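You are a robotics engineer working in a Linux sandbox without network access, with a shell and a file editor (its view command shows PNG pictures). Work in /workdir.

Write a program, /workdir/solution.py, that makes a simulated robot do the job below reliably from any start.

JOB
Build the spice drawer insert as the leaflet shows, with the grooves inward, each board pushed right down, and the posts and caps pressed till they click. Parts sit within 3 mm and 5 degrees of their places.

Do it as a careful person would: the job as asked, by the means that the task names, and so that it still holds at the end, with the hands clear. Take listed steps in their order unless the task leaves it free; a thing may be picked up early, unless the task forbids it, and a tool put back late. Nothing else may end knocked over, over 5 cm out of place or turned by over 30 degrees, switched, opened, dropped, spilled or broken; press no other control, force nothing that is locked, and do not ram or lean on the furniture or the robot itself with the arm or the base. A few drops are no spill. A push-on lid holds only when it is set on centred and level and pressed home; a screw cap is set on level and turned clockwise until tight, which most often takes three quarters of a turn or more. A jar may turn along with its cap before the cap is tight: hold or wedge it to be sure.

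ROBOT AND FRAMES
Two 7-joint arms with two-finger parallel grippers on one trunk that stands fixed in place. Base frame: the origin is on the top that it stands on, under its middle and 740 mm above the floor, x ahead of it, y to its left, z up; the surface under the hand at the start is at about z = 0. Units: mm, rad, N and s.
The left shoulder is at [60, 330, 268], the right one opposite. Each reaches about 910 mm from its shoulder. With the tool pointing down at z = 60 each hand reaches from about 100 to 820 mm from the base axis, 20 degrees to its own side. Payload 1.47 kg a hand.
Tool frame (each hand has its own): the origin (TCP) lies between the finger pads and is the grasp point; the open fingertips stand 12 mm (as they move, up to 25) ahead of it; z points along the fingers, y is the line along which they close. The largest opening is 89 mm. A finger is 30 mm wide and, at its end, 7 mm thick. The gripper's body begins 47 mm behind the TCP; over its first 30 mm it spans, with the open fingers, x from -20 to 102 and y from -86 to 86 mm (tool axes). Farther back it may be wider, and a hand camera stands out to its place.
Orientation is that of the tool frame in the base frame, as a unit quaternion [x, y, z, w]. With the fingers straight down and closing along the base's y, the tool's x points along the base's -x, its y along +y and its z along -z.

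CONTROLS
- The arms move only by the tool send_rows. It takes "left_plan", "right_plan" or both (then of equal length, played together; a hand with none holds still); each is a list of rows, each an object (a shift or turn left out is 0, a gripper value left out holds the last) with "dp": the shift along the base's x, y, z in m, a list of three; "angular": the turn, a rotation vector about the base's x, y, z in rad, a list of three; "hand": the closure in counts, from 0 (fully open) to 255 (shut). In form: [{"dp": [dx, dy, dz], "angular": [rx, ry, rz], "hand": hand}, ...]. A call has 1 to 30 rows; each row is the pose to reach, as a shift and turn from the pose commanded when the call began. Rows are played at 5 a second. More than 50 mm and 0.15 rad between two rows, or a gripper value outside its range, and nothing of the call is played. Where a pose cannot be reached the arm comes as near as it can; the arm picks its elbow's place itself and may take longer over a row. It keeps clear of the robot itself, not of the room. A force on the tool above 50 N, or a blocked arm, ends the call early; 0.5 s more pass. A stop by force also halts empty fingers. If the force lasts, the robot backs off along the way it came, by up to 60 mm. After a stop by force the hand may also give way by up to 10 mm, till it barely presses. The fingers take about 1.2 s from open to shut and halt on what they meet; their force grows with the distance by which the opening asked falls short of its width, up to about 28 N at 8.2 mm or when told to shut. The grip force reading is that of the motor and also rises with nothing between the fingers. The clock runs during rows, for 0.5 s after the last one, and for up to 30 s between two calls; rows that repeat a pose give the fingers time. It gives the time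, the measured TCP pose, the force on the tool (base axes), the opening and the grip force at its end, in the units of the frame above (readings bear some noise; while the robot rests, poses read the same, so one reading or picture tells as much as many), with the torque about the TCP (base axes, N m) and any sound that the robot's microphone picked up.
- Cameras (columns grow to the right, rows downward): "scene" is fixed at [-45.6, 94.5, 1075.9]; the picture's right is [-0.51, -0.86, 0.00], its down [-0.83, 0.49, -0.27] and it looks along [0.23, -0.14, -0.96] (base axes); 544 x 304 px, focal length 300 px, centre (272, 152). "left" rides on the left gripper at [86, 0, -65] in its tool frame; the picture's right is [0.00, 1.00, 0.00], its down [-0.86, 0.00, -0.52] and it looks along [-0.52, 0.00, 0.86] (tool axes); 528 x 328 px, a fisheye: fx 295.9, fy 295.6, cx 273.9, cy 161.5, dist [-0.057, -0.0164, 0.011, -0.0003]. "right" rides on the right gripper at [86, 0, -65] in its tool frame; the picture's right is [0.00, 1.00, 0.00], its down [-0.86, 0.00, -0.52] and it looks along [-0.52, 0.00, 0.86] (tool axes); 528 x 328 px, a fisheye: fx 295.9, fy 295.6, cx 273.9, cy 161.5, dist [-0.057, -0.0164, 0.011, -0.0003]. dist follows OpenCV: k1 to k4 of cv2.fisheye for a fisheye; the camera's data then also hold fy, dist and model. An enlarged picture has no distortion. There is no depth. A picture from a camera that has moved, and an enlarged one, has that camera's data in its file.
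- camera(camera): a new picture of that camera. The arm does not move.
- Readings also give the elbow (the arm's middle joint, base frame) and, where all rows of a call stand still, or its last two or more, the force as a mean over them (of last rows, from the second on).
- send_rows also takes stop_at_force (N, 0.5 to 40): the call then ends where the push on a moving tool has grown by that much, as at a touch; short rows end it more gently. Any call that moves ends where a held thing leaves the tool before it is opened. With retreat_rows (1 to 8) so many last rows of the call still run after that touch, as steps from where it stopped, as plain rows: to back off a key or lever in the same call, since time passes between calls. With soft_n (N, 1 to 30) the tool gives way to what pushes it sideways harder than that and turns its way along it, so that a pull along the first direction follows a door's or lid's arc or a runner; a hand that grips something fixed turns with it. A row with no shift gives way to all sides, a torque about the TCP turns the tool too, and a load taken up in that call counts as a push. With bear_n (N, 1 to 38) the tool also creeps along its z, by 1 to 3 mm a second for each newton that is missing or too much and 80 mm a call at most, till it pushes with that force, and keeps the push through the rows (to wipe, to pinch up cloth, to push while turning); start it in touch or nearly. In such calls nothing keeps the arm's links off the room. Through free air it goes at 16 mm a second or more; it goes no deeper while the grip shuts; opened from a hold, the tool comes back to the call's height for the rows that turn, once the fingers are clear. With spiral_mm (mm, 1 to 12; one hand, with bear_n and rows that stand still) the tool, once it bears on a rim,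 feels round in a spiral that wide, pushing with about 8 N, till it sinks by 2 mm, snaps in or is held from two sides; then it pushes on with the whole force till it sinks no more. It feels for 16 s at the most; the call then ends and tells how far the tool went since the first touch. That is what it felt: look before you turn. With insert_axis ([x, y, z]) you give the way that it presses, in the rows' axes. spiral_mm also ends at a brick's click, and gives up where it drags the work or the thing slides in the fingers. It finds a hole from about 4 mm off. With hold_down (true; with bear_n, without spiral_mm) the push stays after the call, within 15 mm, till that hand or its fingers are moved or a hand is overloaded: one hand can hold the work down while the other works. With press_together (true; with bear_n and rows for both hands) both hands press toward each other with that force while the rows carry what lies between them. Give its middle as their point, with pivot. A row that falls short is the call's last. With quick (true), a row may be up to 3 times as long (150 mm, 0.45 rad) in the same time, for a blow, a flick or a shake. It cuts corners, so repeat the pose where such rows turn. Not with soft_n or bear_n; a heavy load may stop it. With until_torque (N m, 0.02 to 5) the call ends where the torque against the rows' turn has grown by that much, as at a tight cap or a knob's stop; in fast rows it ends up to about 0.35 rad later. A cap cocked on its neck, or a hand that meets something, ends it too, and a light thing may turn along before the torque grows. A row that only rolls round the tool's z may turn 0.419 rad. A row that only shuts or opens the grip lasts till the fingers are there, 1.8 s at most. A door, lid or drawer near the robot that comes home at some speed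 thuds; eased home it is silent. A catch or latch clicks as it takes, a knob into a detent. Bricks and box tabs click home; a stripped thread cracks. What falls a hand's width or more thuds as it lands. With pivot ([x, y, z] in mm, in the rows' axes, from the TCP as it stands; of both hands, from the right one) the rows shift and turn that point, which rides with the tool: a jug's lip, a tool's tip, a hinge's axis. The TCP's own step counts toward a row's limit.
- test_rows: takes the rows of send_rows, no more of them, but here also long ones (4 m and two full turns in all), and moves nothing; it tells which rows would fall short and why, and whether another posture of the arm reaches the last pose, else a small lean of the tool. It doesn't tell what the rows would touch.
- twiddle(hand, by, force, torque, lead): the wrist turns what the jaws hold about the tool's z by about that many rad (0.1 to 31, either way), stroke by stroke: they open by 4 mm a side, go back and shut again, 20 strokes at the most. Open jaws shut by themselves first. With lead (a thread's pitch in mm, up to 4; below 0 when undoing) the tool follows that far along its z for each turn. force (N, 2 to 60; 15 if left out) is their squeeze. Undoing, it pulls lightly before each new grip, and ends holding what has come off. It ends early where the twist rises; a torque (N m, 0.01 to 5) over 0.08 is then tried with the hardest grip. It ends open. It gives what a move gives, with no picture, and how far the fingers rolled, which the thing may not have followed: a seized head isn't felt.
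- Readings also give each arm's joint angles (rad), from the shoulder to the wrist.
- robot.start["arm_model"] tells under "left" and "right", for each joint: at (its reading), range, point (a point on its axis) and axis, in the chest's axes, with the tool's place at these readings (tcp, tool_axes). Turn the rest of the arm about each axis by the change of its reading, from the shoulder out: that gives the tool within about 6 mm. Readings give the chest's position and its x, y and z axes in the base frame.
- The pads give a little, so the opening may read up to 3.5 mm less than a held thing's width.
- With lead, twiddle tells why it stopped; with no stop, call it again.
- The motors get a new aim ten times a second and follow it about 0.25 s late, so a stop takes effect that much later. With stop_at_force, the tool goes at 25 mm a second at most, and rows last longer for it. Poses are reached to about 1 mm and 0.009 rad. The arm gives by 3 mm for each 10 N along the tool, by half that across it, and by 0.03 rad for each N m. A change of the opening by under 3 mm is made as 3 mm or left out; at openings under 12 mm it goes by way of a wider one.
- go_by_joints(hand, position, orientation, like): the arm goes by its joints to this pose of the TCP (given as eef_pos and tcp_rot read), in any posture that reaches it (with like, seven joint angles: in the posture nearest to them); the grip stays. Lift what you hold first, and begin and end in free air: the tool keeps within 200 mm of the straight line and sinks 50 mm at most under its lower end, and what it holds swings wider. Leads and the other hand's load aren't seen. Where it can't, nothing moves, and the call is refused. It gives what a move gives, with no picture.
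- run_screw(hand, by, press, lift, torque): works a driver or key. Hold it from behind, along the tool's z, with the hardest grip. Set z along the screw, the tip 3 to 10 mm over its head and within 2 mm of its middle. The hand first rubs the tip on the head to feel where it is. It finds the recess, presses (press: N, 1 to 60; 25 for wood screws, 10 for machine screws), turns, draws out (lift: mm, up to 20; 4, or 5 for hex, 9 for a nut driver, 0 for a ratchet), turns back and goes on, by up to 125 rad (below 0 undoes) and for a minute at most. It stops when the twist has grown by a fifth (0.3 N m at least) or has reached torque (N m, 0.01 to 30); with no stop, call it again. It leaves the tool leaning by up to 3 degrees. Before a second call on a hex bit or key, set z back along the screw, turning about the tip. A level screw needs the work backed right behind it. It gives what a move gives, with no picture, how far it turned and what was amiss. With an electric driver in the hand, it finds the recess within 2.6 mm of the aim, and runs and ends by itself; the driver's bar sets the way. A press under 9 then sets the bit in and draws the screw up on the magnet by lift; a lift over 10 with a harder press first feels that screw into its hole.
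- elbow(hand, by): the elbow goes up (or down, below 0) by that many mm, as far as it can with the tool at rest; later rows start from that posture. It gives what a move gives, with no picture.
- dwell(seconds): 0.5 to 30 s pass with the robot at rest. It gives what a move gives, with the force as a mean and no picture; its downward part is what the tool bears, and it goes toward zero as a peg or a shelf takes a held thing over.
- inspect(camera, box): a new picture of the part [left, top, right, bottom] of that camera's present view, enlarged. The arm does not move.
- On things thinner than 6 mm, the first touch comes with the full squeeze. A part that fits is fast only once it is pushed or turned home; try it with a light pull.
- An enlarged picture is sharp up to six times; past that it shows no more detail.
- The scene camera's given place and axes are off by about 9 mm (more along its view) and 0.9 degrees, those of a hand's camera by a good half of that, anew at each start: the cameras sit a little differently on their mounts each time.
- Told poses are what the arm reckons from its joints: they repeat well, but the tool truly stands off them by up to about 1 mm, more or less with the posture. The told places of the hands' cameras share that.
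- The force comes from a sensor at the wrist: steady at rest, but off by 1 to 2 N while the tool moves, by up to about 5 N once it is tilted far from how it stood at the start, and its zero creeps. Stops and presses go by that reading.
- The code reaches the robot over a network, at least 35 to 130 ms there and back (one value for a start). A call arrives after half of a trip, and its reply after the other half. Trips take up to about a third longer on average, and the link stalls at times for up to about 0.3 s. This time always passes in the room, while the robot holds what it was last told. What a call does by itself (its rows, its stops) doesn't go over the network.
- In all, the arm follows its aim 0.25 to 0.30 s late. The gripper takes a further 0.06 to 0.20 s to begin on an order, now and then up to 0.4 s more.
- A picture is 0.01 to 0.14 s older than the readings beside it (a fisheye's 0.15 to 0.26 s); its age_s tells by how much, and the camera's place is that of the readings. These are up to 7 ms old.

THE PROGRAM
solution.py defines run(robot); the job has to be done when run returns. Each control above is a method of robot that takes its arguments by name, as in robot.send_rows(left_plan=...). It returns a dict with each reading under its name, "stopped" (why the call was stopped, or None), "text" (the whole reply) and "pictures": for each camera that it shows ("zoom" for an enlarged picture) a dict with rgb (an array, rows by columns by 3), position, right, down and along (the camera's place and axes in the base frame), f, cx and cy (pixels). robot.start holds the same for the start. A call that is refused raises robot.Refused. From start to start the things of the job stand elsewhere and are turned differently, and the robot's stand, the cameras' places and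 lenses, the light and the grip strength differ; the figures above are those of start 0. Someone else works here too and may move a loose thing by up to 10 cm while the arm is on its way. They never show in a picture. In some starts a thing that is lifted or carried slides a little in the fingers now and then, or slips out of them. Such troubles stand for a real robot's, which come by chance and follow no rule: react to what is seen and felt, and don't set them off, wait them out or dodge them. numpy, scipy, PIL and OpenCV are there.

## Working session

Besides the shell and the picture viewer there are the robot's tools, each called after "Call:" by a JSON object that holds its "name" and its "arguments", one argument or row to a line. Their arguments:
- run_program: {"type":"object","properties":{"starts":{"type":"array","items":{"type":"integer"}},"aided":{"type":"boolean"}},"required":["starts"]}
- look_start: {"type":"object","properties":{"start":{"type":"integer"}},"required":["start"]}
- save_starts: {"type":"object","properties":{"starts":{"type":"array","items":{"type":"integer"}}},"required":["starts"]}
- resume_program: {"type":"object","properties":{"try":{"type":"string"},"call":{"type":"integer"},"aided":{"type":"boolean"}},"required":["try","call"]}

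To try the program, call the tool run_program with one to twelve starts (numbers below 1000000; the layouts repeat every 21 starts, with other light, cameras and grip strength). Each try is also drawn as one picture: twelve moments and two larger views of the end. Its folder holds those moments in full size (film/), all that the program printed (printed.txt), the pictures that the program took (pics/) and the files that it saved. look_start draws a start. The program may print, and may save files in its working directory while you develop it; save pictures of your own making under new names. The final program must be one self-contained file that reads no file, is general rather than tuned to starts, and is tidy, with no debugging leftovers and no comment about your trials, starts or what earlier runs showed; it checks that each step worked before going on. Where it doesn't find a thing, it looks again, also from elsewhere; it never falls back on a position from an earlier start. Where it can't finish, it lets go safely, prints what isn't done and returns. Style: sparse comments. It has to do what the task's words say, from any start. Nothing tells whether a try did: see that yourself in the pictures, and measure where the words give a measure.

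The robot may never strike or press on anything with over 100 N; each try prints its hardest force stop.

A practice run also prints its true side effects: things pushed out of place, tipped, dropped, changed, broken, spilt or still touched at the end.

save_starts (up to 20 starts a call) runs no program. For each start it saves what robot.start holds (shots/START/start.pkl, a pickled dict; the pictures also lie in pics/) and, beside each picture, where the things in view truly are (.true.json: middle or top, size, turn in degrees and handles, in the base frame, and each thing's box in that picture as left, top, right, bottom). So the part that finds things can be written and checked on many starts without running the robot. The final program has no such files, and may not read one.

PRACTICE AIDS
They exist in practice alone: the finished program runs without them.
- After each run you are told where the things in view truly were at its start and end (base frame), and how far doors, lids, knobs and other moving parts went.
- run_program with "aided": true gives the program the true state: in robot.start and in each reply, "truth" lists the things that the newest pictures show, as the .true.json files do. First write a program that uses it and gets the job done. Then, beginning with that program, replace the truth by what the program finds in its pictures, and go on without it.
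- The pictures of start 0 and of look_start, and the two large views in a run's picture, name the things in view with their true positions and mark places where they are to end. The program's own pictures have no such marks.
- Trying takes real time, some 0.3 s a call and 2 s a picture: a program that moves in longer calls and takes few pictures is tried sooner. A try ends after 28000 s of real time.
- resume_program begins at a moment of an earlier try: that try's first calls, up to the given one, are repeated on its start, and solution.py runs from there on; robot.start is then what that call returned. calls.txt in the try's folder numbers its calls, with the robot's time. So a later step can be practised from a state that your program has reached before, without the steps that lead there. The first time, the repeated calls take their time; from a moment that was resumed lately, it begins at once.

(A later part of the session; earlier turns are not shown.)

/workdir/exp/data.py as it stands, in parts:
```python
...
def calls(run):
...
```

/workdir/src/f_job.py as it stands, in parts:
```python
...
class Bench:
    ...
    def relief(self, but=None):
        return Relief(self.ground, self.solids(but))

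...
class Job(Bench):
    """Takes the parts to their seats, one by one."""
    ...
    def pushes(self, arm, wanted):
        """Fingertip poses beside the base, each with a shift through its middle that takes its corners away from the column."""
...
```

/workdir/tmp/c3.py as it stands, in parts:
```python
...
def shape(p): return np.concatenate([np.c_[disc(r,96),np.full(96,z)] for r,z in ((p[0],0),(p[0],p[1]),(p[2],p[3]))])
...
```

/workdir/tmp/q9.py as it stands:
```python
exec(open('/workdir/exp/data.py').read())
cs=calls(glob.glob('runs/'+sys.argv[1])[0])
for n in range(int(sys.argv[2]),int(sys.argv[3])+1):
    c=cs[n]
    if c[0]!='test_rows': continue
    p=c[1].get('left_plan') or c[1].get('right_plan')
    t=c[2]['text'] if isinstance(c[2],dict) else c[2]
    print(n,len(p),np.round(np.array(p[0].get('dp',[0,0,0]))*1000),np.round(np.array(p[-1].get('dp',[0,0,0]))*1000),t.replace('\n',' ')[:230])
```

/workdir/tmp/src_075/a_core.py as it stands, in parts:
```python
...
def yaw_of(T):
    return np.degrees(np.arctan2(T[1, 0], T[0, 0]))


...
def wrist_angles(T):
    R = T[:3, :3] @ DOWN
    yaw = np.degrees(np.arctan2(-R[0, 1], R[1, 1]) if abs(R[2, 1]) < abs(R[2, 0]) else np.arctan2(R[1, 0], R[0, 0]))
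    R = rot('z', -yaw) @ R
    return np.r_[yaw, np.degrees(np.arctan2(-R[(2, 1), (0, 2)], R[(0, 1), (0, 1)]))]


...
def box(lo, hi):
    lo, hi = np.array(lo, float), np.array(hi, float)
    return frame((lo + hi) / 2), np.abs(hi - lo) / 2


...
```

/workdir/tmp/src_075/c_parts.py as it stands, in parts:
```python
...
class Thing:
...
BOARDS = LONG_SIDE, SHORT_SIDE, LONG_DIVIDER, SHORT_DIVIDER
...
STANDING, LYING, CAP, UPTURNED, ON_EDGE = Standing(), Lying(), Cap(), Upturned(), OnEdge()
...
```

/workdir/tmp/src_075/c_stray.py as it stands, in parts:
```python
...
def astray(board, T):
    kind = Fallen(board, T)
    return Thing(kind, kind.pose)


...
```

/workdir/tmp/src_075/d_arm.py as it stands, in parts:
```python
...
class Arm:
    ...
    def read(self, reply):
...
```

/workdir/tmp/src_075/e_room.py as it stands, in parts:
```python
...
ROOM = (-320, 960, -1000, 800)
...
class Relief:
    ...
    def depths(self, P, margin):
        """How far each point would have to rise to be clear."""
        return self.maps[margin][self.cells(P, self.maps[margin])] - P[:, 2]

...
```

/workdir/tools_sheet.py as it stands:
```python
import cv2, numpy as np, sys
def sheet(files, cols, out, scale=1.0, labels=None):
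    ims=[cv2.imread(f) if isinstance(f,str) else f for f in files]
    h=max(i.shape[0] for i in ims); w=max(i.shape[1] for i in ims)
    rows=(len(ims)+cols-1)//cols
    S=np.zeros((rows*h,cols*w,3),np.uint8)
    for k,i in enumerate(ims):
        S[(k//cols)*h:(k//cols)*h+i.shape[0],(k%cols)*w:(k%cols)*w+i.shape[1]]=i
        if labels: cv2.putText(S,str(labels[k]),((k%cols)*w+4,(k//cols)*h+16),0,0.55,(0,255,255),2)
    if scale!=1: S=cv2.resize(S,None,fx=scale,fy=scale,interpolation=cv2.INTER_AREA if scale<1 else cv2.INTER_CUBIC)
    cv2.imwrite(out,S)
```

```bash
cd /workdir && for r in 062_start71 064_start8 058_start50; do echo $r; grep "room\|pushed\|SETBACK\|plan.* cap" runs/$r/log.txt | cut -c1-150 | head -24; done; grep -H " room " runs/07[25]*/log.txt runs/065*/log.txt | awk '{print $1, $4}' | sed 's/runs.//; s/.log.txt:[0-9]*//' | awk '{a[$1]=a[$1]" "$2} END{for(k in a) print k,a[k]}' | sort
```

```text
062_start71
84 102s room 89
90 124s pushed [30.96 -1.62  0.  ] [30.86 -2.25 -0.02] [-1.9 -1.   0.7]
105 139s room 109
188 235s SETBACK a post slipped out of the fingers
994 1128s plan right cap 0 [0.  0.5 0. ] [ 238. -642.] [90. -0. -0.] [-92.  -0.  -0.]
1232 1198s plan right cap 6 [3.8 0.5 2. ] [ 472. -595.] [180.  45.  -0.] [58. 45.  0.]
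1314 1223s SETBACK the right hand cannot get to its place
1539 1259s plan right cap 10 [6.8 0.5 2. ] [ 350. -580.] [180.  45.  -0.] [58. 45.  0.]
1620 1287s SETBACK the right hand cannot get to its place
1659 1307s plan left cap 6 [6.8 0.5 0.6] [493.  60.] [180.  45.  -0.] [58. 45.  0.]
1721 1380s plan right cap 0 [0.  0.6 0. ] [ 361. -645.] [90. -0. -0.] [178.  -0.  -0.]
1758 1417s plan right cap 0 [1.2 0.6 0. ] [ 420. -420.] [-150.   15.    0.] [-167.   15.   -0.]
064_start8
86 100s plan right cap 0 [0.  0.5 0. ] [ 405. -566.] [180.  -0.  -0.] [150.  -0.  -0.]
278 346s SETBACK no cap can be taken
451 547s SETBACK no cap can be taken
625 761s SETBACK no cap can be taken
818 1008s SETBACK no cap can be taken
1001 1244s SETBACK no cap can be taken
1171 1444s SETBACK no cap can be taken
1356 1654s SETBACK no cap can be taken
1542 1856s SETBACK no cap can be taken
1736 2117s SETBACK no cap can be taken
1934 2337s SETBACK no cap can be taken
2203 2340s plan right cap 57 [2.5 1.7 1.7] [ 237. -640.] [-0. 30. -0.] [-0. 30. -0.]
3033 2643s plan right cap 68 [4.2 1.9 1.5] [ 248. -594.] [-0. 15. -0.] [87. 15. -0.]
3039 2664s SETBACK a cap lies another way up
3218 2706s SETBACK no cap can be taken
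3625 2916s plan right cap 69 [3.3 5.4 0.5] [ 233. -603.] [-30.  -0.  -0.] [-153.   -0.   -0.]
3724 2967s SETBACK a cap slipped out of the fingers
3946 3224s plan left cap 0 [3.  0.5 0. ] [ 218. -198.] [90. -0. -0.] [87. -0. -0.]
3969 3254s plan right cap 0 [3.  0.5 0. ] [ 480. -594.] [180.  -0.  -0.] [150.  -0.  -0.]
4211 3486s plan right cap 9 [3.8 3.2 0.6] [ 309. -600.] [-165.   45.   -0.] [117.  45.  -0.]
058_start50
84 0s room 89
90 111s pushed [34.95 -1.86  0.  ] [35.13 -2.   -0.03] [-1.1 -0.8  0.4]
105 126s room 123
065_start20  150
065_start63  150
065_start64  150
065_start65  109 143
065_start66  138
065_start67  130
065_start68  141
065_start69  132
065_start72  150
065_start73  123 148 133
065_start74  150
065_start75  115 148
072_start21  150
072_start39  115 146
072_start40  141
072_start41  150
072_start76  150
072_start77  150
072_start80  148
072_start81  114 144
072_start82  142
072_start83  150
072_start84  150
072_start85  150
075_start104  150
075_start119  150
075_start125  150
075_start86  109 143
075_start87  139
075_start88  129
075_start89  144
075_start90  131
075_start91  92 120
075_start92  90 110
075_start93  150
075_start98  150
```

```bash
cd /workdir && ls runs/075_start92/film | head -20; python tmp/q9.py 075_start92 106 127 | cut -c1-260 | head -12
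```

```text
00_0s.png
01_54s.png
02_146s.png
03_226s.png
04_349s.png
05_662s.png
06_821s.png
07_1122s.png
08_1381s.png
09_1714s.png
10_2335s.png
11_2501s.png
106 13 [0. 0. 0.] [-111. -167. -171.] right hand would fall short: row 12 (row 12: joint 2, 4 at its end (1 is at the shoulder); short by 20.0 mm and 0.0 rad; another posture of the arm reaches the last pose)
107 29 [0. 0. 0.] [-111. -167. -171.] right hand would fall short: row 28 (row 28: joint 2, 4 at its end (1 is at the shoulder); short by 20.0 mm and 0.0 rad; another posture of the arm reaches the last pose)
108 13 [0. 0. 0.] [-111. -167. -171.] right hand would fall short: row 12 (row 12: joint 2, 4 at its end (1 is at the shoulder); short by 20.0 mm and 0.0 rad; another posture of the arm reaches the last pose)
109 30 [0. 0. 0.] [-111. -167. -171.] right hand would fall short: row 29 (row 29: joint 2, 4 at its end (1 is at the shoulder); short by 20.0 mm and 0.0 rad; another posture of the arm reaches the last pose)
110 13 [0. 0. 0.] [-102. -168. -173.] right hand would fall short: row 11, 12, 13 (row 11: joint 2, 4 at its end (1 is at the shoulder); short by 22.0 mm and 0.0 rad; another posture of the arm reaches the last pose)
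111 27 [0. 0. 0.] [-102. -168. -173.] right hand would fall short: row 25, 26, 27 (row 25: joint 2, 4 at its end (1 is at the shoulder); short by 22.0 mm and 0.0 rad; another posture of the arm reaches the last pose)
112 13 [0. 0. 0.] [-102. -168. -173.] right hand would fall short: row 11, 12, 13 (row 11: joint 2, 4 at its end (1 is at the shoulder); short by 22.0 mm and 0.0 rad; another posture of the arm reaches the last pose)
113 30 [0. 0. 0.] [-102. -168. -173.] right hand would fall short: row 28, 29, 30 (row 28: joint 2, 4 at its end (1 is at the shoulder); short by 22.0 mm and 0.0 rad; another posture of the arm reaches the last pose)
114 13 [0. 0. 0.] [  39. -146.   99.] every row is in reach
117 18 [0. 0. 0.] [-151.  -23. -270.] right hand would fall short: row 17 (row 17: joint 2, 4 at its end (1 is at the shoulder); short by 21.0 mm and 0.0 rad; another posture of the arm reaches the last pose)
118 30 [0. 0. 0.] [-151.  -23. -270.] right hand would fall short: row 29 (row 29: joint 2, 4 at its end (1 is at the shoulder); short by 21.0 mm and 0.0 rad; another posture of the arm reaches the last pose)
119 30 [0. 0. 0.] [-151.  -23. -270.] right hand would fall short: row 29 (row 29: joint 2, 4 at its end (1 is at the shoulder); short by 21.0 mm and 0.0 rad; another posture of the arm reaches the last pose)
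```

View /workdir/runs/075_start92/film.png

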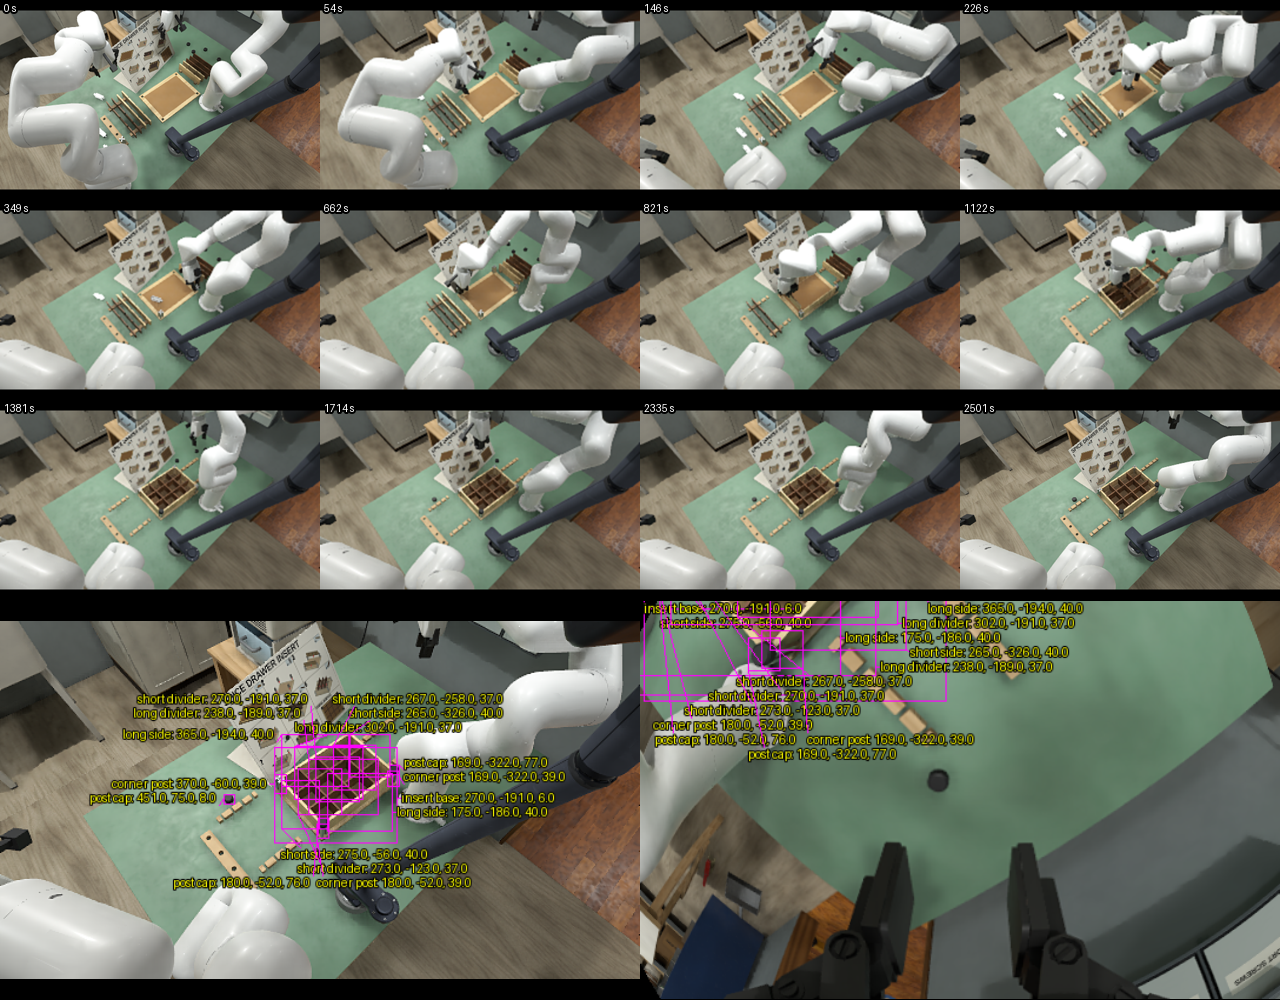

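```bash
cd /workdir && cat exp/data.py | head -40; sed -n 1,60p exp/smoke.py | head -70; ls runs/075_start92 | grep ck_ | sort -t_ -k2 -n | head -4; grep -n "def ground_heights" -A32 src/e_room.py
```

```text
import sys,glob,pickle,time,os
sys.path.insert(0,'/workdir')
for _f in sorted(glob.glob('/workdir/src/*.py')): exec(compile(open(_f).read(),_f,'exec'))
from tools_sheet import sheet
np.set_printoptions(precision=2, suppress=True, linewidth=220)
def calls(run):
    f=open(run+'/calls.pkl','rb'); out=[]
    while True:
        try: c=pickle.load(f)
        except Exception: return out
        if c[0]=='skip': out+=[out[0]]*c[1]; continue
        if isinstance(c[2],dict):
            if 'left_grip_width' in c[2]: last=c[2]
            else: c[2].update({k:v for k,v in last.items() if k.startswith(('left_','right_'))})
        out.append(c)
def pic(p): return dict(p,rgb=cv2.imdecode(p['rgb'],1))
def view_of(c,cams):
    n,kw,r=c; cam=kw['camera']; p=r['pictures'].get('zoom') or r['pictures'][cam]
    v=View(pic(p),cams[cam],r[cam+'_grip_width']); v.name=cam; v.truth=r.get('truth'); return v
TAGS='Rcal0 Rcal1 Rcal2 Rcal3 Rcal4 Rlong Rshort Rcap0 Rcap1 Lpost0 Lpost1 Lcal0 Lcal1 Lcal2'.split()
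def survey(i):
    cs=calls(f'/workdir/runs/01{2 if i<10 else 3}_start{i}'); out={}; k=-1; cams={'left':Camera(),'right':Camera()}
    for c in cs:
        if c[0]=='camera': k+=1; out[TAGS[k]]=view_of(c,cams); out[TAGS[k]].zooms=[]
        if c[0]=='inspect': out[TAGS[k]].zooms.append(view_of(c,cams))
    return out
def truth(V,name):
    out={}
    for v in V.values():
        for t in v.truth:
            if t['name']==name: out[tuple(t['centre'])]=t
    return list(out.values())
def ortho(v,x0,x1,y0,y1,res,z=0,image=None):
    X,Y=np.meshgrid(np.arange(x1,x0,-res),np.arange(y1,y0,-res),indexing='ij')
    P=np.stack([X,Y,0*X+z],-1); uv=v.px(P)
    return v.sample(v.rgb if image is None else image,uv),v.inside(uv)&~hidden(v.eye,P,v.blockers,2),P
def bgr(im): return np.ascontiguousarray(np.clip(im,0,255).astype(np.uint8)[...,::-1])
def draw(v,outline,T,scale=1,im=None,col=(0,0,255)):
    if im is None: im=cv2.resize(bgr(v.rgb),None,fx=scale,fy=scale,interpolation=cv2.INTER_CUBIC)
    for u in v.px(apply(T,outline.P)):
# runs the job from a checkpoint on a stub robot, to catch plain errors
exec(open('/workdir/exp/data.py').read())
import base64,zlib
run,n=sys.argv[1],sys.argv[2]
cs=calls(run); s=pickle.loads(zlib.decompress(base64.b64decode(open(f'{run}/ck_{n}.txt').read())))
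KS=[STANDING,LYING,CAP,*BOARDS]
last=[c for c in cs if c[0]=='camera'][-1]
def log(*a,data=None):
    if a[0] in('TROUBLE','slide','SETBACK','drag'): print(*a)
class Fake:
    Refused=KeyError
    def __init__(s): s.start=cs[0][2]; s.r=dict(cs[int(n)][2]); s.r['text']='heard: snap'; s.r['stopped']=None; s.calls=0
    def put(s,h,T): s.r[h+'_eef_pos']=T[:3,3]; s.r[h+'_tcp_rot']=Rotation.from_matrix(T[:3,:3]).as_quat(); s.r[h+'_joint angles']=[0]*7; s.r[h+'_elbow']=[0,0,500]; s.calls+=1; return dict(s.r)
    def send_rows(s,**k):
        h='left' if 'left_plan' in k else 'right'; rows=k[h+'_plan']; assert len(rows)<=30
        P=np.array([[0]*6]+[r['dp']+r['angular'] for r in rows]); assert norm(np.diff(P[:,:3],axis=0)).max()<0.05,P
        if 'hand' in rows[-1]: s.r[h+'_grip_width']=max(88.7-0.3495*rows[-1]['hand'],HOLD[0])
        a=job.arms[h=='right']
        return s.put(h,nudged(a.aim,np.r_[1000*P[-1,:3],P[-1,3:]]))
    def test_rows(s,**k): assert len(list(k.values())[0])<=30; s.calls+=1; return dict(text='every row is in reach')
    def go_by_joints(s,hand,position,orientation,like): return s.put(hand,frame(position,Rotation.from_quat(orientation).as_matrix()))
    def dwell(s,**k): return dict(s.r)
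    def elbow(s,**k): return dict(s.r)
WIDTH=[22]; HOLD=[0]
_g=Job.grasp
def g(job,arm,thing,grasp,**k):
    HOLD[0]=grasp.width
    try: return _g(job,arm,thing,grasp,**k)
    finally: HOLD[0]=0
Job.grasp=g
def look(arm):
    v=view_of(last,{last[1]['camera']:arm.camera}); v.told=arm.pose@LENS; v.tool=arm.pose; return v
Arm.look=look
Arm.zoom=lambda arm,view,*a,**k: view
def examine(self,arm,thing): WIDTH[0]=thing.kind.board.height if getattr(thing.kind,'flat',0) else thing.kind.width; return thing.pose
Bench.examine=examine; Bench.track=lambda *a,**k: True
_fit=fit
def fit(views,outline,T,*a,**k): return T,1.0
Entry.abut=lambda s: 0.0
robot=Fake(); robot.r['left_ft_force']=robot.r['right_ft_force']=[0,0,20]; job=Job(robot)
job.base,job.ground=s['base'],s['ground']
job.loose=[Thing(KS[k],T) for k,T in s['loose']]; job.fitted=[Thing(KS[k],T) for k,T in s['fitted']]
for a,d in zip(job.arms,s['arms']): a.camera.__dict__.update(d.pop('camera')); a.__dict__.update(d); a.offset=np.zeros(6)
_ho=Job.hand_over
def ho(job,g): WIDTH[0]=g.load.kind.width; print('hand over'); return _ho(job,g)
Job.hand_over=ho
if len(sys.argv)>3:
    t=next(t for t in job.loose if t.kind is LONG_DIVIDER); job.loose.remove(t); roll=float(sys.argv[3])
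    m=t.kind.body[0][0]; job.loose.append(astray(t.kind,job.base@frame((0,0,25*abs(np.cos(np.radians(roll)))+2.5),rot('x',roll))@inv(m)))
    print('drag',job.drag(next(t for t in job.loose if t.kind is CAP)), job.drag(job.loose[-1]))
Job.overlook=lambda *a: []; job.ready=True; Job.find_base=lambda *a: None; Job.take_stock=lambda *a: sys.exit("stock")
t=time.time(); job.build(); print('ok',len(job.fitted),robot.calls,'calls',round(time.time()-t),'s')
ck_84.txt
ck_129.txt
ck_164.txt
ck_291.txt
31:def ground_heights(arms, views=(), base=None):
32-    """Heights of the wall, the robot's feet and, as far as the views show them, the table's edge, the racks and the leaflet."""
33-    P = grid(ROOM, 2.0, 0.0)
34-    heights = np.zeros(P.shape[:2], np.float32)
35-    if views:
36-        Q = grid(TABLE, 4.0, 5.0) + (1, 1, 0)
37-        table, seen = floor_map(views, 'table', Q)
38-        racks = (table < 0.5) & (floor_map(views, 'wood', Q)[0] > 0.5) & ~within(base, Q, 156, 116)
39-        racks = cv2.morphologyEx(racks.repeat(2, 0).repeat(2, 1).astype(np.uint8), cv2.MORPH_OPEN, np.ones((3, 3)))
40-        heights[(TABLE[2] - ROOM[2]) // 2:, (TABLE[0] - ROOM[0]) // 2:][:racks.shape[0], :racks.shape[1]] = 20 * racks
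41-        beyond = (table.sum(0) < 0.3 * seen.sum(0)) & (Q[0, :, 0] < 0)
42-        heights[P[..., 0] < Q[0, beyond, 0].max(initial=TABLE[0])] = -1
43-        leaflet = spot_leaflet(views, base)
44-        if leaflet is not None:
45-            under = within(leaflet @ frame((97, 0, 0)), P, 99, 214)
46-            heights[under] = np.clip(12 + 1.75 * apply(inv(leaflet), P[under])[:, 0], 10, 268)
47-    for arm in arms:
48-        heights[norm(P[..., :2] - arm.shoulder[:2]) < 63] = 180
49-    heights[norm(P[..., :2] - POLE) < 52] = 90
50-    heights[(norm(P[..., :2] - POLE) < 24) | (P[..., 1] < WALL)] = TALL
51-    return heights
52-
53-
54-class Relief:
55-    """The heights of all that stands on the table, widened by each of the margins."""
56-
57-    def __init__(self, ground, boxes):
58-        tops, level = np.zeros_like(ground), [np.abs(T[2, :3]).max() > 0.999 for T, _ in boxes]
59-        for P in sorted((skin([b], 1000) for b in itertools.compress(boxes, level)), key=lambda P: P[:, 2].max()):
60-            hull = cv2.convexHull(np.round(8 * (P[:, :2] - ROOM[::2])).astype(np.int32))
61-            cv2.fillConvexPoly(tops, hull, P[:, 2].max(), shift=4)
62-        for P in (skin([b], 1.4) for b, is_level in zip(boxes, level) if not is_level):
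63-            np.maximum.at(tops, self.cells(P, tops), P[:, 2])
```

```bash
cd /workdir && cat > exp/ck.py <<'EOF'
# load(run, n): a Job at that checkpoint, with no robot
exec(open('/workdir/exp/data.py').read())
import base64,zlib
def log(*a,data=None): pass
def load(run,n):
    run='runs/'+run; cs=calls(run); s=pickle.loads(zlib.decompress(base64.b64decode(open(f'{run}/ck_{n}.txt').read())))
    KS=[STANDING,LYING,CAP,*BOARDS,UPTURNED,ON_EDGE]
    class R: start=cs[0][2]; Refused=KeyError
    job=Job(R); job.base,job.ground=s['base'],s['ground']
    job.loose=[astray(BOARDS[-1-k],T) if k<0 else Thing(KS[k],T) for k,T in s['loose']]; job.fitted=[Thing(KS[k],T) for k,T in s['fitted']]
    for a,d in zip(job.arms,s['arms']): a.camera.__dict__.update(d.pop('camera')); a.__dict__.update(d)
    return job,cs
def plot(job,name,box=(0,640,-720,360),s=1.0):
    rel=job.relief(); X,Y=np.meshgrid(np.arange(box[1],box[0],-1/s),np.arange(box[3],box[2],-1/s),indexing='ij')
    H=rel.depths(np.stack([X,Y,0*X],-1).reshape(-1,3),2).reshape(X.shape)
    im=cv2.applyColorMap(np.clip(np.sqrt(H.clip(0))*20,0,255).astype(np.uint8),cv2.COLORMAP_JET); im[job.ground[((Y-ROOM[2])/2).astype(int).clip(0,job.ground.shape[0]-1),((X-ROOM[0])/2).astype(int).clip(0,job.ground.shape[1]-1)]<0]=0
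    cv2.imwrite(name,im)
EOF
cat > tmp/t1.py <<'EOF'
exec(open('/workdir/exp/ck.py').read())
for n in (84,129):
    job,cs=load('075_start92',n); print(job.base[:2,3],yaw_of(job.base))
    for c,T,sh in job.pushes(job.right,125)[:40:2]: print('  ',round(c,1),T[:3,3],np.round(wrist_angles(T)),sh)
plot(job,'tmp/p.png',(0,640,-620,200),1.2)
EOF
python tmp/t1.py
```

```text
[ 251.06 -188.02] 87.02988089892303
   -4.6 [ 124.   -185.94   31.56] [-93. -20.  -0.] [30.96 -1.61  0.  ]
   -3.8 [ 125.4  -158.98   31.56] [-93. -20.  -0.] [29.95 -8.01  0.  ]
   -2.8 [ 126.68 -134.36   30.35] [-93. -10.   0.] [ 27.63 -14.06   0.  ]
   -2.1 [ 125.4  -158.98   31.56] [-93. -20.  -0.] [24.15 -6.46  0.  ]
   -1.3 [ 126.68 -134.36   30.35] [87. 10.  0.] [ 32.98 -16.78   0.  ]
   -1.2 [ 126.93 -129.47   31.56] [-93. -20.  -0.] [ 32.98 -16.78   0.  ]
   -0.9 [ 125.4  -158.98   31.56] [87. 20. -0.] [29.95 -8.01  0.  ]
   -0.4 [ 125.4  -158.98   31.56] [-93. -20.  -0.] [18.36 -4.91  0.  ]
   -0.1 [ 125.15 -163.87   30.35] [-93. -10.   0.] [24.15 -6.46  0.  ]
   0.3 [ 126.68 -134.36   30.35] [-93. -10.   0.] [16.93 -8.62  0.  ]
   0.6 [ 124.   -185.94   31.56] [87. 20. -0.] [30.96 -1.61  0.  ]
   0.8 [ 125.4  -158.98   31.56] [87. 20. -0.] [24.15 -6.46  0.  ]
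   1.0 [ 127.16 -124.98   28.3 ] [-93.  -0.  -0.] [ 22.28 -11.34   0.  ]
   1.5 [ 122.6  -212.9    31.56] [-93. -20.  -0.] [24.69  3.92  0.  ]
   1.8 [ 126.68 -134.36   30.35] [87. 10.  0.] [ 22.28 -11.34   0.  ]
   2.0 [ 126.93 -129.47   31.56] [-93. -20.  -0.] [ 22.28 -11.34   0.  ]
   2.4 [ 123.75 -190.83   30.35] [-93. -10.   0.] [24.97 -1.3   0.  ]
   2.5 [ 127.16 -124.98   28.3 ] [-93.  -0.  -0.] [16.93 -8.62  0.  ]
   2.8 [ 125.15 -163.87   30.35] [87. 10.  0.] [24.15 -6.46  0.  ]
   3.4 [ 126.68 -134.36   30.35] [87. 10.  0.] [16.93 -8.62  0.  ]
[ 271.22 -188.7 ] 87.3221547182211
   13.9 [ 179.76 -351.6    30.35] [177. -10.  -0.] [11.22 22.34  0.  ]
```

View /workdir/tmp/p.png

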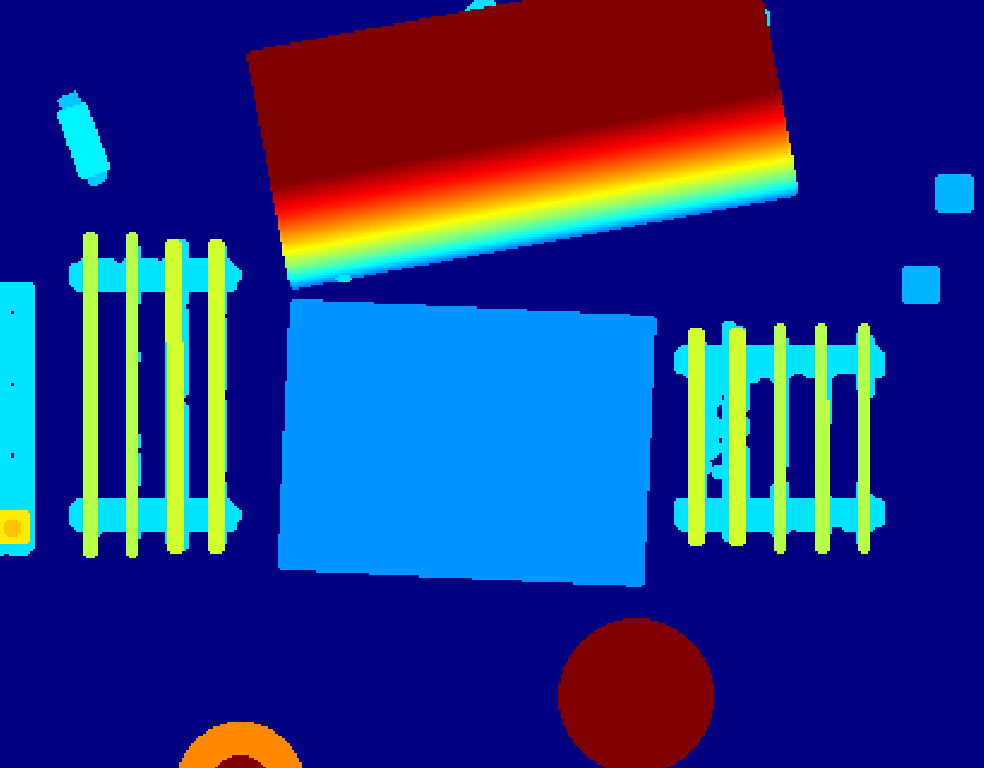

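```bash
cd /workdir && python tmp/q9.py 075_start92 1852 1935 | sed 's/right hand would fall short: //; s/(1 is at the shoulder)//; s/another posture of the arm reaches the last pose/AP/' | cut -c1-190 | awk 'NR<=14 || NR%5==0'; python tmp/q1.py 075_start92 1853 1935 | cut -c1-150; grep -n "class Cap" -A42 src/c_parts.py
```

```text
1852 16 [0. 0. 0.] [ 265.  -34. -215.] every row is in reach
1853 28 [0. 0. 0.] [  83.  268. -147.] every row is in reach
1854 14 [0. 0. 0.] [ 265.  -34. -205.] every row is in reach
1859 5 [0. 0. 0.] [ -1.  -1. -10.] every row is in reach
1865 17 [0. 0. 0.] [-180.  303.   98.] row 16 (row 16: the arm would meet the robot's body; short by 9.0 mm and 0.0 rad; AP)
1866 30 [ 0.  0. 18.] [-180.  303.   98.] row 29 (row 29: the arm would meet the robot's body; short by 9.0 mm and 0.0 rad; AP)
1867 17 [0. 0. 0.] [-180.  303.   98.] row 16 (row 16: the arm would meet the robot's body; short by 9.0 mm and 0.0 rad; AP)
1868 30 [ 0.  0. 18.] [-180.  303.   98.] row 29 (row 29: the arm would meet the robot's body; short by 9.0 mm and 0.0 rad; AP)
1869 17 [0. 0. 0.] [-180.  304.   98.] row 16 (row 16: the arm would meet the robot's body; short by 9.0 mm and 0.0 rad; AP)
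1870 30 [ 0.  0. 18.] [-180.  304.   98.] row 29 (row 29: the arm would meet the robot's body; short by 9.0 mm and 0.0 rad; AP)
1871 17 [0. 0. 0.] [-180.  304.   98.] row 16 (row 16: the arm would meet the robot's body; short by 9.0 mm and 0.0 rad; AP)
1872 30 [ 0.  0. 18.] [-180.  304.   98.] row 29 (row 29: the arm would meet the robot's body; short by 9.0 mm and 0.0 rad; AP)
1873 17 [0. 0. 0.] [-180.  303.   98.] row 16 (row 16: the arm would meet the robot's body; short by 12.0 mm and 0.0 rad; AP)
1874 30 [ 0.  0. 18.] [-180.  303.   98.] row 29 (row 29: the arm would meet the robot's body; short by 12.0 mm and 0.0 rad; AP)
1875 17 [0. 0. 0.] [-180.  303.   98.] row 16 (row 16: the arm would meet the robot's body; short by 12.0 mm and 0.0 rad; AP)
1880 30 [ 0.  0. 18.] [-181.  304.   98.] row 29 (row 29: the arm would meet the robot's body; short by 12.0 mm and 0.0 rad; AP)
1885 17 [0. 0. 0.] [-181.  305.   98.] row 16 (row 16: the arm would meet the robot's body; short by 13.0 mm and 0.0 rad; AP)
1890 29 [ 0.  0. 18.] [-181.  302.   98.] row 28 (row 28: the arm would meet the robot's body; short by 14.0 mm and 0.0 rad; AP)
1895 25 [0. 0. 0.] [-181.  305.   98.] row 24 (row 24: the arm would meet the robot's body; short by 14.0 mm and 0.0 rad; AP)
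1903 30 [0. 0. 0.] [-190. -122. -170.] row 29 (row 29: the arm would meet the robot's body; short by 9.0 mm and 0.0 rad; AP)
1908 30 [0. 0. 0.] [-190. -122. -170.] row 29 (row 29: the arm would meet the robot's body; short by 9.0 mm and 0.0 rad; AP)
1913 14 [0. 0. 0.] [-190. -122. -170.] row 13 (row 13: the arm would meet the robot's body; short by 12.0 mm and 0.0 rad; AP)
1918 30 [0. 0. 0.] [-190. -123. -170.] row 29 (row 29: the arm would meet the robot's body; short by 13.0 mm and 0.0 rad; AP)
1923 21 [0. 0. 0.] [-190. -121. -170.] row 20 (row 20: the arm would meet the robot's body; short by 13.0 mm and 0.0 rad; AP)
1928 30 [0. 0. 0.] [-190. -124. -170.] row 29 (row 29: the arm would meet the robot's body; short by 14.0 mm and 0.0 rad; AP)
1933 3 [0. 0. 0.] [-1. -1.  0.] every row is in reach
1855 send_rows right 13 0 {} [350.9, -625.4, 101.4] [-180.  -30.   -0.] F [0.8, -0.3, -0.6] T [0.02, 0.16, -0.01] w 88.8  []
1857 camera right   {} [351.1, -625.5, 101.6] [-180.  -30.   -0.] F [0.9, -0.3, -0.5] T [0.02, 0.16, -0.01] w 88.8  []
1858 inspect right   {} [351.1, -625.5, 101.6] [-180.  -30.   -0.] F [0.9, -0.3, -0.5] T [0.02, 0.16, -0.01] w 88.8  []
1860 send_rows right 1 131 {} [351.1, -625.5, 101.5] [-180.  -30.   -0.] F [0.9, -0.4, -0.5] T [0.03, 0.17, -0.01] w 43.2  []
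1861 send_rows right 1  {} [350.6, -626.2, 73.7] [-180.  -30.   -0.] F [0.9, -0.5, -0.4] T [0.05, 0.15, -0.02] w 43.2  []
1862 send_rows right 9  {'stop_at_force': 6} [350.9, -625.5, 32.0] [-180.  -30.   -0.] F [0.0, -0.9, -0.7] T [0.06, 0.11, -0.05] w 43.2  []
1863 send_rows right 1 255 {} [350.7, -626.0, 31.8] [-180.  -30.    0.] F [0.7, -0.6, -0.4] T [0.05, 0.15, -0.03] w 26.4  []
1864 send_rows right 4  {} [350.6, -625.8, 61.8] [-180.  -30.    0.] F [0.7, -0.6, -0.9] T [0.05, 0.17, -0.03] w 26.4  []
1898 send_rows right 12  {} [355.9, -350.4, 136.3] [-122.  -11.   -0.] F [0.8, -0.5, -0.8] T [0.04, 0.15, -0.01] w 26.4  []
1899 send_rows right 11  {} [359.3, -200.4, 330.6] [-90.   0.  -0.] F [1.3, -0.3, 0.0] T [0.04, 0.22, 0.02] w 26.4  []
1900 go_by_joints right   {'position': [360.0, -200.0, 330.0]} [360.0, -199.9, 330.0] [-90.  -0.  -0.] F [0.9, -0.3, -0.3] T [0.03, 0.16, 0.01] w 26.4
1934 send_rows right 1  {} [359.3, -200.6, 329.9] [-90.  -0.  -0.] F [0.9, -0.3, -0.3] T [0.03, 0.16, 0.01] w 26.4  []
1935 go_by_joints right   {'position': [360.0, -200.0, 330.0]} [360.1, -199.9, 330.0] [-90.  -0.  -0.] F [0.9, -0.3, -0.3] T [0.03, 0.16, 0.02] w 26.4
236:class Cap(Small):
237-    """A cap the right way up."""
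238-    name, map, width, top, apart, least = 'cap', 'black', 27, 12, 25, 0.5
239-    body = [box((-13, -13, 0), (13, 13, 15))]
240-    cores, rims, yaws, rim, give = [disc(11)], [disc(22)], (0,), 8, 2
241-    turns = [flat(0, 0, yaw) for yaw in range(0, 360, 15)]
242-    grasps = [Grasp(abs(lean) / 12 + extra + abs(x) / 3, low_pinch(x, 0, lean), 27, opening) for extra, opening in ((0, 43), (2, 35))
243-              for x, lean in ((0, 0), (0, 15), (0, -15), (0, 30), (0, -30), (0, 45), (10, 0), (-10, 0))]
244-    shape = np.concatenate([np.c_[disc(r, 48), np.full(48, z)] for r, z in ((13.5, 0), (13.5, 12), (10.5, 15))])
245-
246-    def rate(self, view, T, free=(0, 1)):
247-        """How well the view shows the cap's outline near that pose, and where."""
248-        for reaches in ((4, 2.5), (1.5, 1.2)):
249-            T, share = fit([view], silhouette('shade', self.shape, apply(inv(T), view.eye)), T, free, reaches)
250-        return share, T
251-
252-    @staticmethod
253-    def identify(view, T):
254-        """The cap that the view shows about there, whichever way up it is, or None."""
255-        share, Q = UPTURNED.rate(view, T)
256-        rings = [apply(Q, [(x, y, 15) for r in radii for x, y in disc(r)]) for radii in ((2, 3, 4), (7, 8, 9))]
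257-        hole, face = (np.percentile(view.sample(view['bright'], view.px(P)), 15) for P in rings)
258-        found = [(share, Q, UPTURNED) if hole < 0.6 * face else (*CAP.rate(view, Q), CAP)]
259-        if found[0][0] < 0.75:
260-            found += [(*ON_EDGE.rate(view, T @ flat(0, 0, yaw), LEVEL), ON_EDGE) for yaw in range(0, 360, 20)]
261-        share, T, kind = max(found, key=lambda f: f[0] - 0.1 * (f[2] is ON_EDGE))
262-        log('identify', type(kind).__name__, round(hole / face, 2), round(found[0][0], 2), round(max([f[0] for f in found[1:]], default=0), 2), round(yaw_of(T)))
263-        return Thing(kind, T) if share > 0.6 else None
264-
265-
266-class Upturned(Cap):
267-    """A cap with its hole up. A quarter turn, which is as much as a hand can make at the table, sets it on its edge."""
268-    shape = Cap.shape * (1, 1, -1) + (0, 0, 15)
269-    grasps = [Grasp(0, tip_pinch(7.5, 0, 60, -9, 0.2), 27, 41), Grasp(2, tip_pinch(7.5, 180, -30, -0.5, -2), 27, 41)]
270-    tipped = frame((0, 0, 13.5), rot('y', -90)) @ frame((0, 0, -7.5))
271-
272-
273-class OnEdge(Cap):
274-    """A cap on its edge, with x toward its top. Tipped well past its balance, it settles the right way up."""
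275-    body = [box((-8, -13, 0), (8, 13, 27))]
276-    shape = (Cap.shape - (0, 0, 7.5)) @ rot('y', 90).T + (0, 0, 13.5)
277-    turns = [np.eye(4)]
278-    grasps = [Grasp(cost, tip_pinch(13.5, yaw, lean, 0, 4), 27, 41)
```

```bash
cd /workdir && grep -h -A1 "pushed" runs/0[67]*/log.txt | grep -v "^--" | cut -c1-120 | head -30; awk '/STEP 16/{f=1} f' runs/075_start125/log.txt | grep -v "press\|track\|align" | cut -c1-170 | head -120
```

```text
87 117s pushed [36.93 -2.31  0.  ] [36.66 -2.38 -0.16] [-2.9  0.3  0.9]
101 130s base [-6.35  0.59  0.  ] 0.1 [1.0, 1.0, 1.0, 1.0]
94 137s pushed [42.98 -1.38  0.  ] [42.95 -1.25 -0.39] [-1.4 -0.8  0.1]
108 151s base [-6.87 -2.96  0.  ] 0.9 [1.0, 1.0, 1.0, 1.0]
88 122s pushed [42.07 -8.88  0.  ] [42.26 -9.21 -0.46] [-0.9 -0.1  0.2]
102 135s base [-5.69  1.61  0.  ] 0.2 [1.0, 1.0, 1.0, 1.0]
95 136s pushed [12.93 47.26  0.  ] [13.02 46.87 -0.11] [-1.8 -1.4  0.9]
109 150s base [-5.84 -7.59  0.  ] -1.1 [1.0, 1.0, 1.0, 1.0]
115 160s pushed [ 3.29 42.87  0.  ] [ 3.07 42.34  0.05] [-0.6 -1.9  0.5]
129 175s base [ 0.13 -7.5   0.  ] -0.1 [1.0, 1.0, 1.0, 1.0]
90 124s pushed [30.96 -1.62  0.  ] [30.86 -2.25 -0.02] [-1.9 -1.   0.7]
95 131s     right hand out of reach, approached as far as the arm can: row 1
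90 125s pushed [48.88 -3.46  0.  ] [49.14 -3.17  0.14] [-1.8  0.7 -0.7]
95 131s     right hand out of reach, approached as far as the arm can: row 1
88 120s pushed [ 3.62 48.87  0.  ] [ 3.75 48.89  0.25] [-1.  -1.1 -0.1]
102 134s base [ 0.06 -5.83  0.  ] -0.4 [1.0, 1.0, 1.0, 1.0]
87 122s pushed [48.36 -7.92  0.  ] [48.28 -8.3   0.1 ] [-1.8 -1.3 -0.6]
101 134s base [-5.94  1.47  0.  ] 0.2 [1.0, 1.0, 1.0, 1.0]
87 122s pushed [36.93 -2.2   0.  ] [36.81 -2.05 -0.26] [-1.2 -0.1  0.5]
101 136s base [-6.3   0.31  0.  ] 0.3 [1.0, 1.0, 1.0, 1.0]
94 137s pushed [ 47.56 -11.79   0.  ] [ 47.61 -11.67   0.47] [-1.4  0.4 -0.6]
108 150s base [-5.76  1.72  0.  ] 0.4 [1.0, 1.0, 1.0, 1.0]
94 137s pushed [42.08 -8.87  0.  ] [42.75 -8.83 -0.37] [-1.7 -0.1 -0.4]
108 151s base [-5.15  0.92  0.  ] 0.0 [1.0, 1.0, 1.0, 1.0]
88 123s pushed [42.07 -8.89  0.  ] [42.36 -8.66 -0.01] [-0.8 -0.1  0.4]
102 136s base [-5.55  0.64  0.  ] 0.1 [1.0, 1.0, 1.0, 1.0]
88 131s pushed [48.36 -7.87  0.  ] [47.98 -8.26 -0.64] [-1.1 -0.7  0.1]
102 144s base [-5.42  1.3   0.  ] 0.2 [1.0, 1.0, 1.0, 1.0]
88 129s pushed [ 3.04 48.91  0.  ] [ 2.65 48.63 -0.15] [-0.5 -1.7 -0.1]
102 144s base [ 0.71 -5.91  0.  ] -0.4 [1.0, 1.0, 1.0, 1.0]
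1108 1394s STEP 16 cap
1110 1394s plan right cap 0 [0. 3. 0.] [ 240. -525.] [165.  -0.  -0.] [-146.   -0.   -0.]
1115 1398s identify Upturned 0.07 0.64 0.54 165
1115 1398s examine cap 1 [0.75 0.33 0.  ]
1115 1398s SETBACK a cap lies another way up
1117 1402s STEP 16 cap
1119 1402s plan right cap 0 [2.  3.  0.5] [ 253. -532.] [150. -30.  -0.] [180.  60.  -0.]
1124 1406s identify Upturned 0.08 0.56 0.46 -30
1124 1406s identify Upturned 0.08 0.58 0.48 -30
1124 1406s examine cap 1 None
1124 1406s SETBACK a cap is not where it was
1158 1450s base [-0.77 -0.72  0.  ] 0.1 [0.81, 0.81, 0.18]
1158 1450s loose [('capC', 1)]
1158 1450s STEP 16 cap
1160 1450s plan right cap 0 [3.3 0.6 0. ] [ 250. -526.] [180.  -0.  -0.] [-161.   -0.   -0.]
1165 1470s identify Upturned 0.18 0.7 0.6 180
1165 1470s examine cap 1 [1.39 0.75 0.  ]
1165 1470s SETBACK a cap lies another way up
1172 1480s skipped view [150.   212.47 325.92] 0
1198 1510s base [ 0.09 -0.13  0.  ] -0.0 [0.83, 0.83, 0.4, 0.11]
1198 1510s loose [('capC', 1)]
1198 1510s STEP 16 cap
1203 1510s plan right cap 1 [3. 3. 0.] [ 239. -524.] [165.  -0.  -0.] [-161.   -0.   -0.]
1208 1530s identify Upturned 0.09 0.66 0.54 165
1208 1530s examine cap 1 [ 1.31 -0.52  0.  ]
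1208 1530s SETBACK a cap lies another way up
1210 1533s STEP 16 cap
1212 1533s plan right cap 0 [5.  3.  0.5] [ 253. -532.] [150. -30.  -0.] [180.  60.  -0.]
1217 1537s identify Upturned 0.08 0.56 0.47 -30
1217 1537s identify Upturned 0.08 0.56 0.47 -30
1217 1537s examine cap 1 None
1217 1537s SETBACK a cap is not where it was
1224 1547s skipped view [159.11 211.68 325.92] 0
1250 1576s base [-0.    0.11  0.  ] -0.0 [0.82, 0.82, 0.16]
1250 1576s loose [('capC', 1)]
1250 1576s STEP 16 cap
1252 1576s plan right cap 0 [1.2 3.  0. ] [ 241. -526.] [165. -15.  -0.] [-161.  -15.   -0.]
1257 1595s identify Upturned 0.12 0.58 0.37 165
1257 1595s identify Upturned 0.12 0.58 0.64 165
1257 1595s examine cap 1 None
1257 1595s SETBACK a cap is not where it was
1291 1640s base [-0.05  0.14  0.  ] 0.1 [0.77, 0.77, 0.09]
1291 1640s loose [('capC', 1)]
1291 1640s STEP 16 cap
1293 1640s plan right cap 0 [3.3 2.2 0. ] [ 250. -525.] [ 0. -0. -0.] [-175.   -0.   -0.]
1299 1664s identify Upturned 0.06 0.75 0 0
1299 1664s examine cap 1 [1.9  1.35 0.  ]
1299 1664s SETBACK a cap lies another way up
1301 1668s STEP 16 cap
1303 1668s plan right cap 0 [8.  3.  0.7] [ 254. -531.] [150. -30.  -0.] [180.  60.  -0.]
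1308 1675s identify Upturned 0.2 0.47 0.46 -30
1308 1675s identify Upturned 0.08 0.56 0.48 -30
1308 1675s examine cap 1 None
1308 1675s SETBACK a cap is not where it was
1315 1686s skipped view [154.57 212.27 325.92] 0
1341 1716s base [-0.13 -0.24  0.  ] -0.1 [0.79, 0.79, 0.12]
1341 1716s loose [('capC', 1)]
1341 1716s STEP 16 cap
1343 1716s plan right cap 0 [6.3 0.6 0. ] [ 250. -526.] [180.  -0.  -0.] [-176.   -0.   -0.]
1348 1734s identify Upturned 0.19 0.7 0.6 180
1348 1734s examine cap 1 [1.36 0.84 0.  ]
1348 1734s SETBACK a cap lies another way up
1382 1778s base [-0.01  0.21  0.  ] 0.0 [0.81, 0.81, 0.41]
1382 1778s loose [('capC', 1)]
1382 1778s STEP 16 cap
1386 1778s plan right cap 0 [3.8 4.6 0. ] [ 247. -524.] [-0. 45. -0.] [-175.   45.    0.]
1391 1807s     right hand out of reach, approached as far as the arm can: row 1
1394 1808s identify Upturned 0.15 0.67 0.44 0
1394 1808s examine cap 1 [ 1.44 -0.1   0.  ]
1394 1808s SETBACK a cap lies another way up
1394 1808s TROUBLE a cap lies another way up
1409 1824s real 2643 s, cpu 183 s
```

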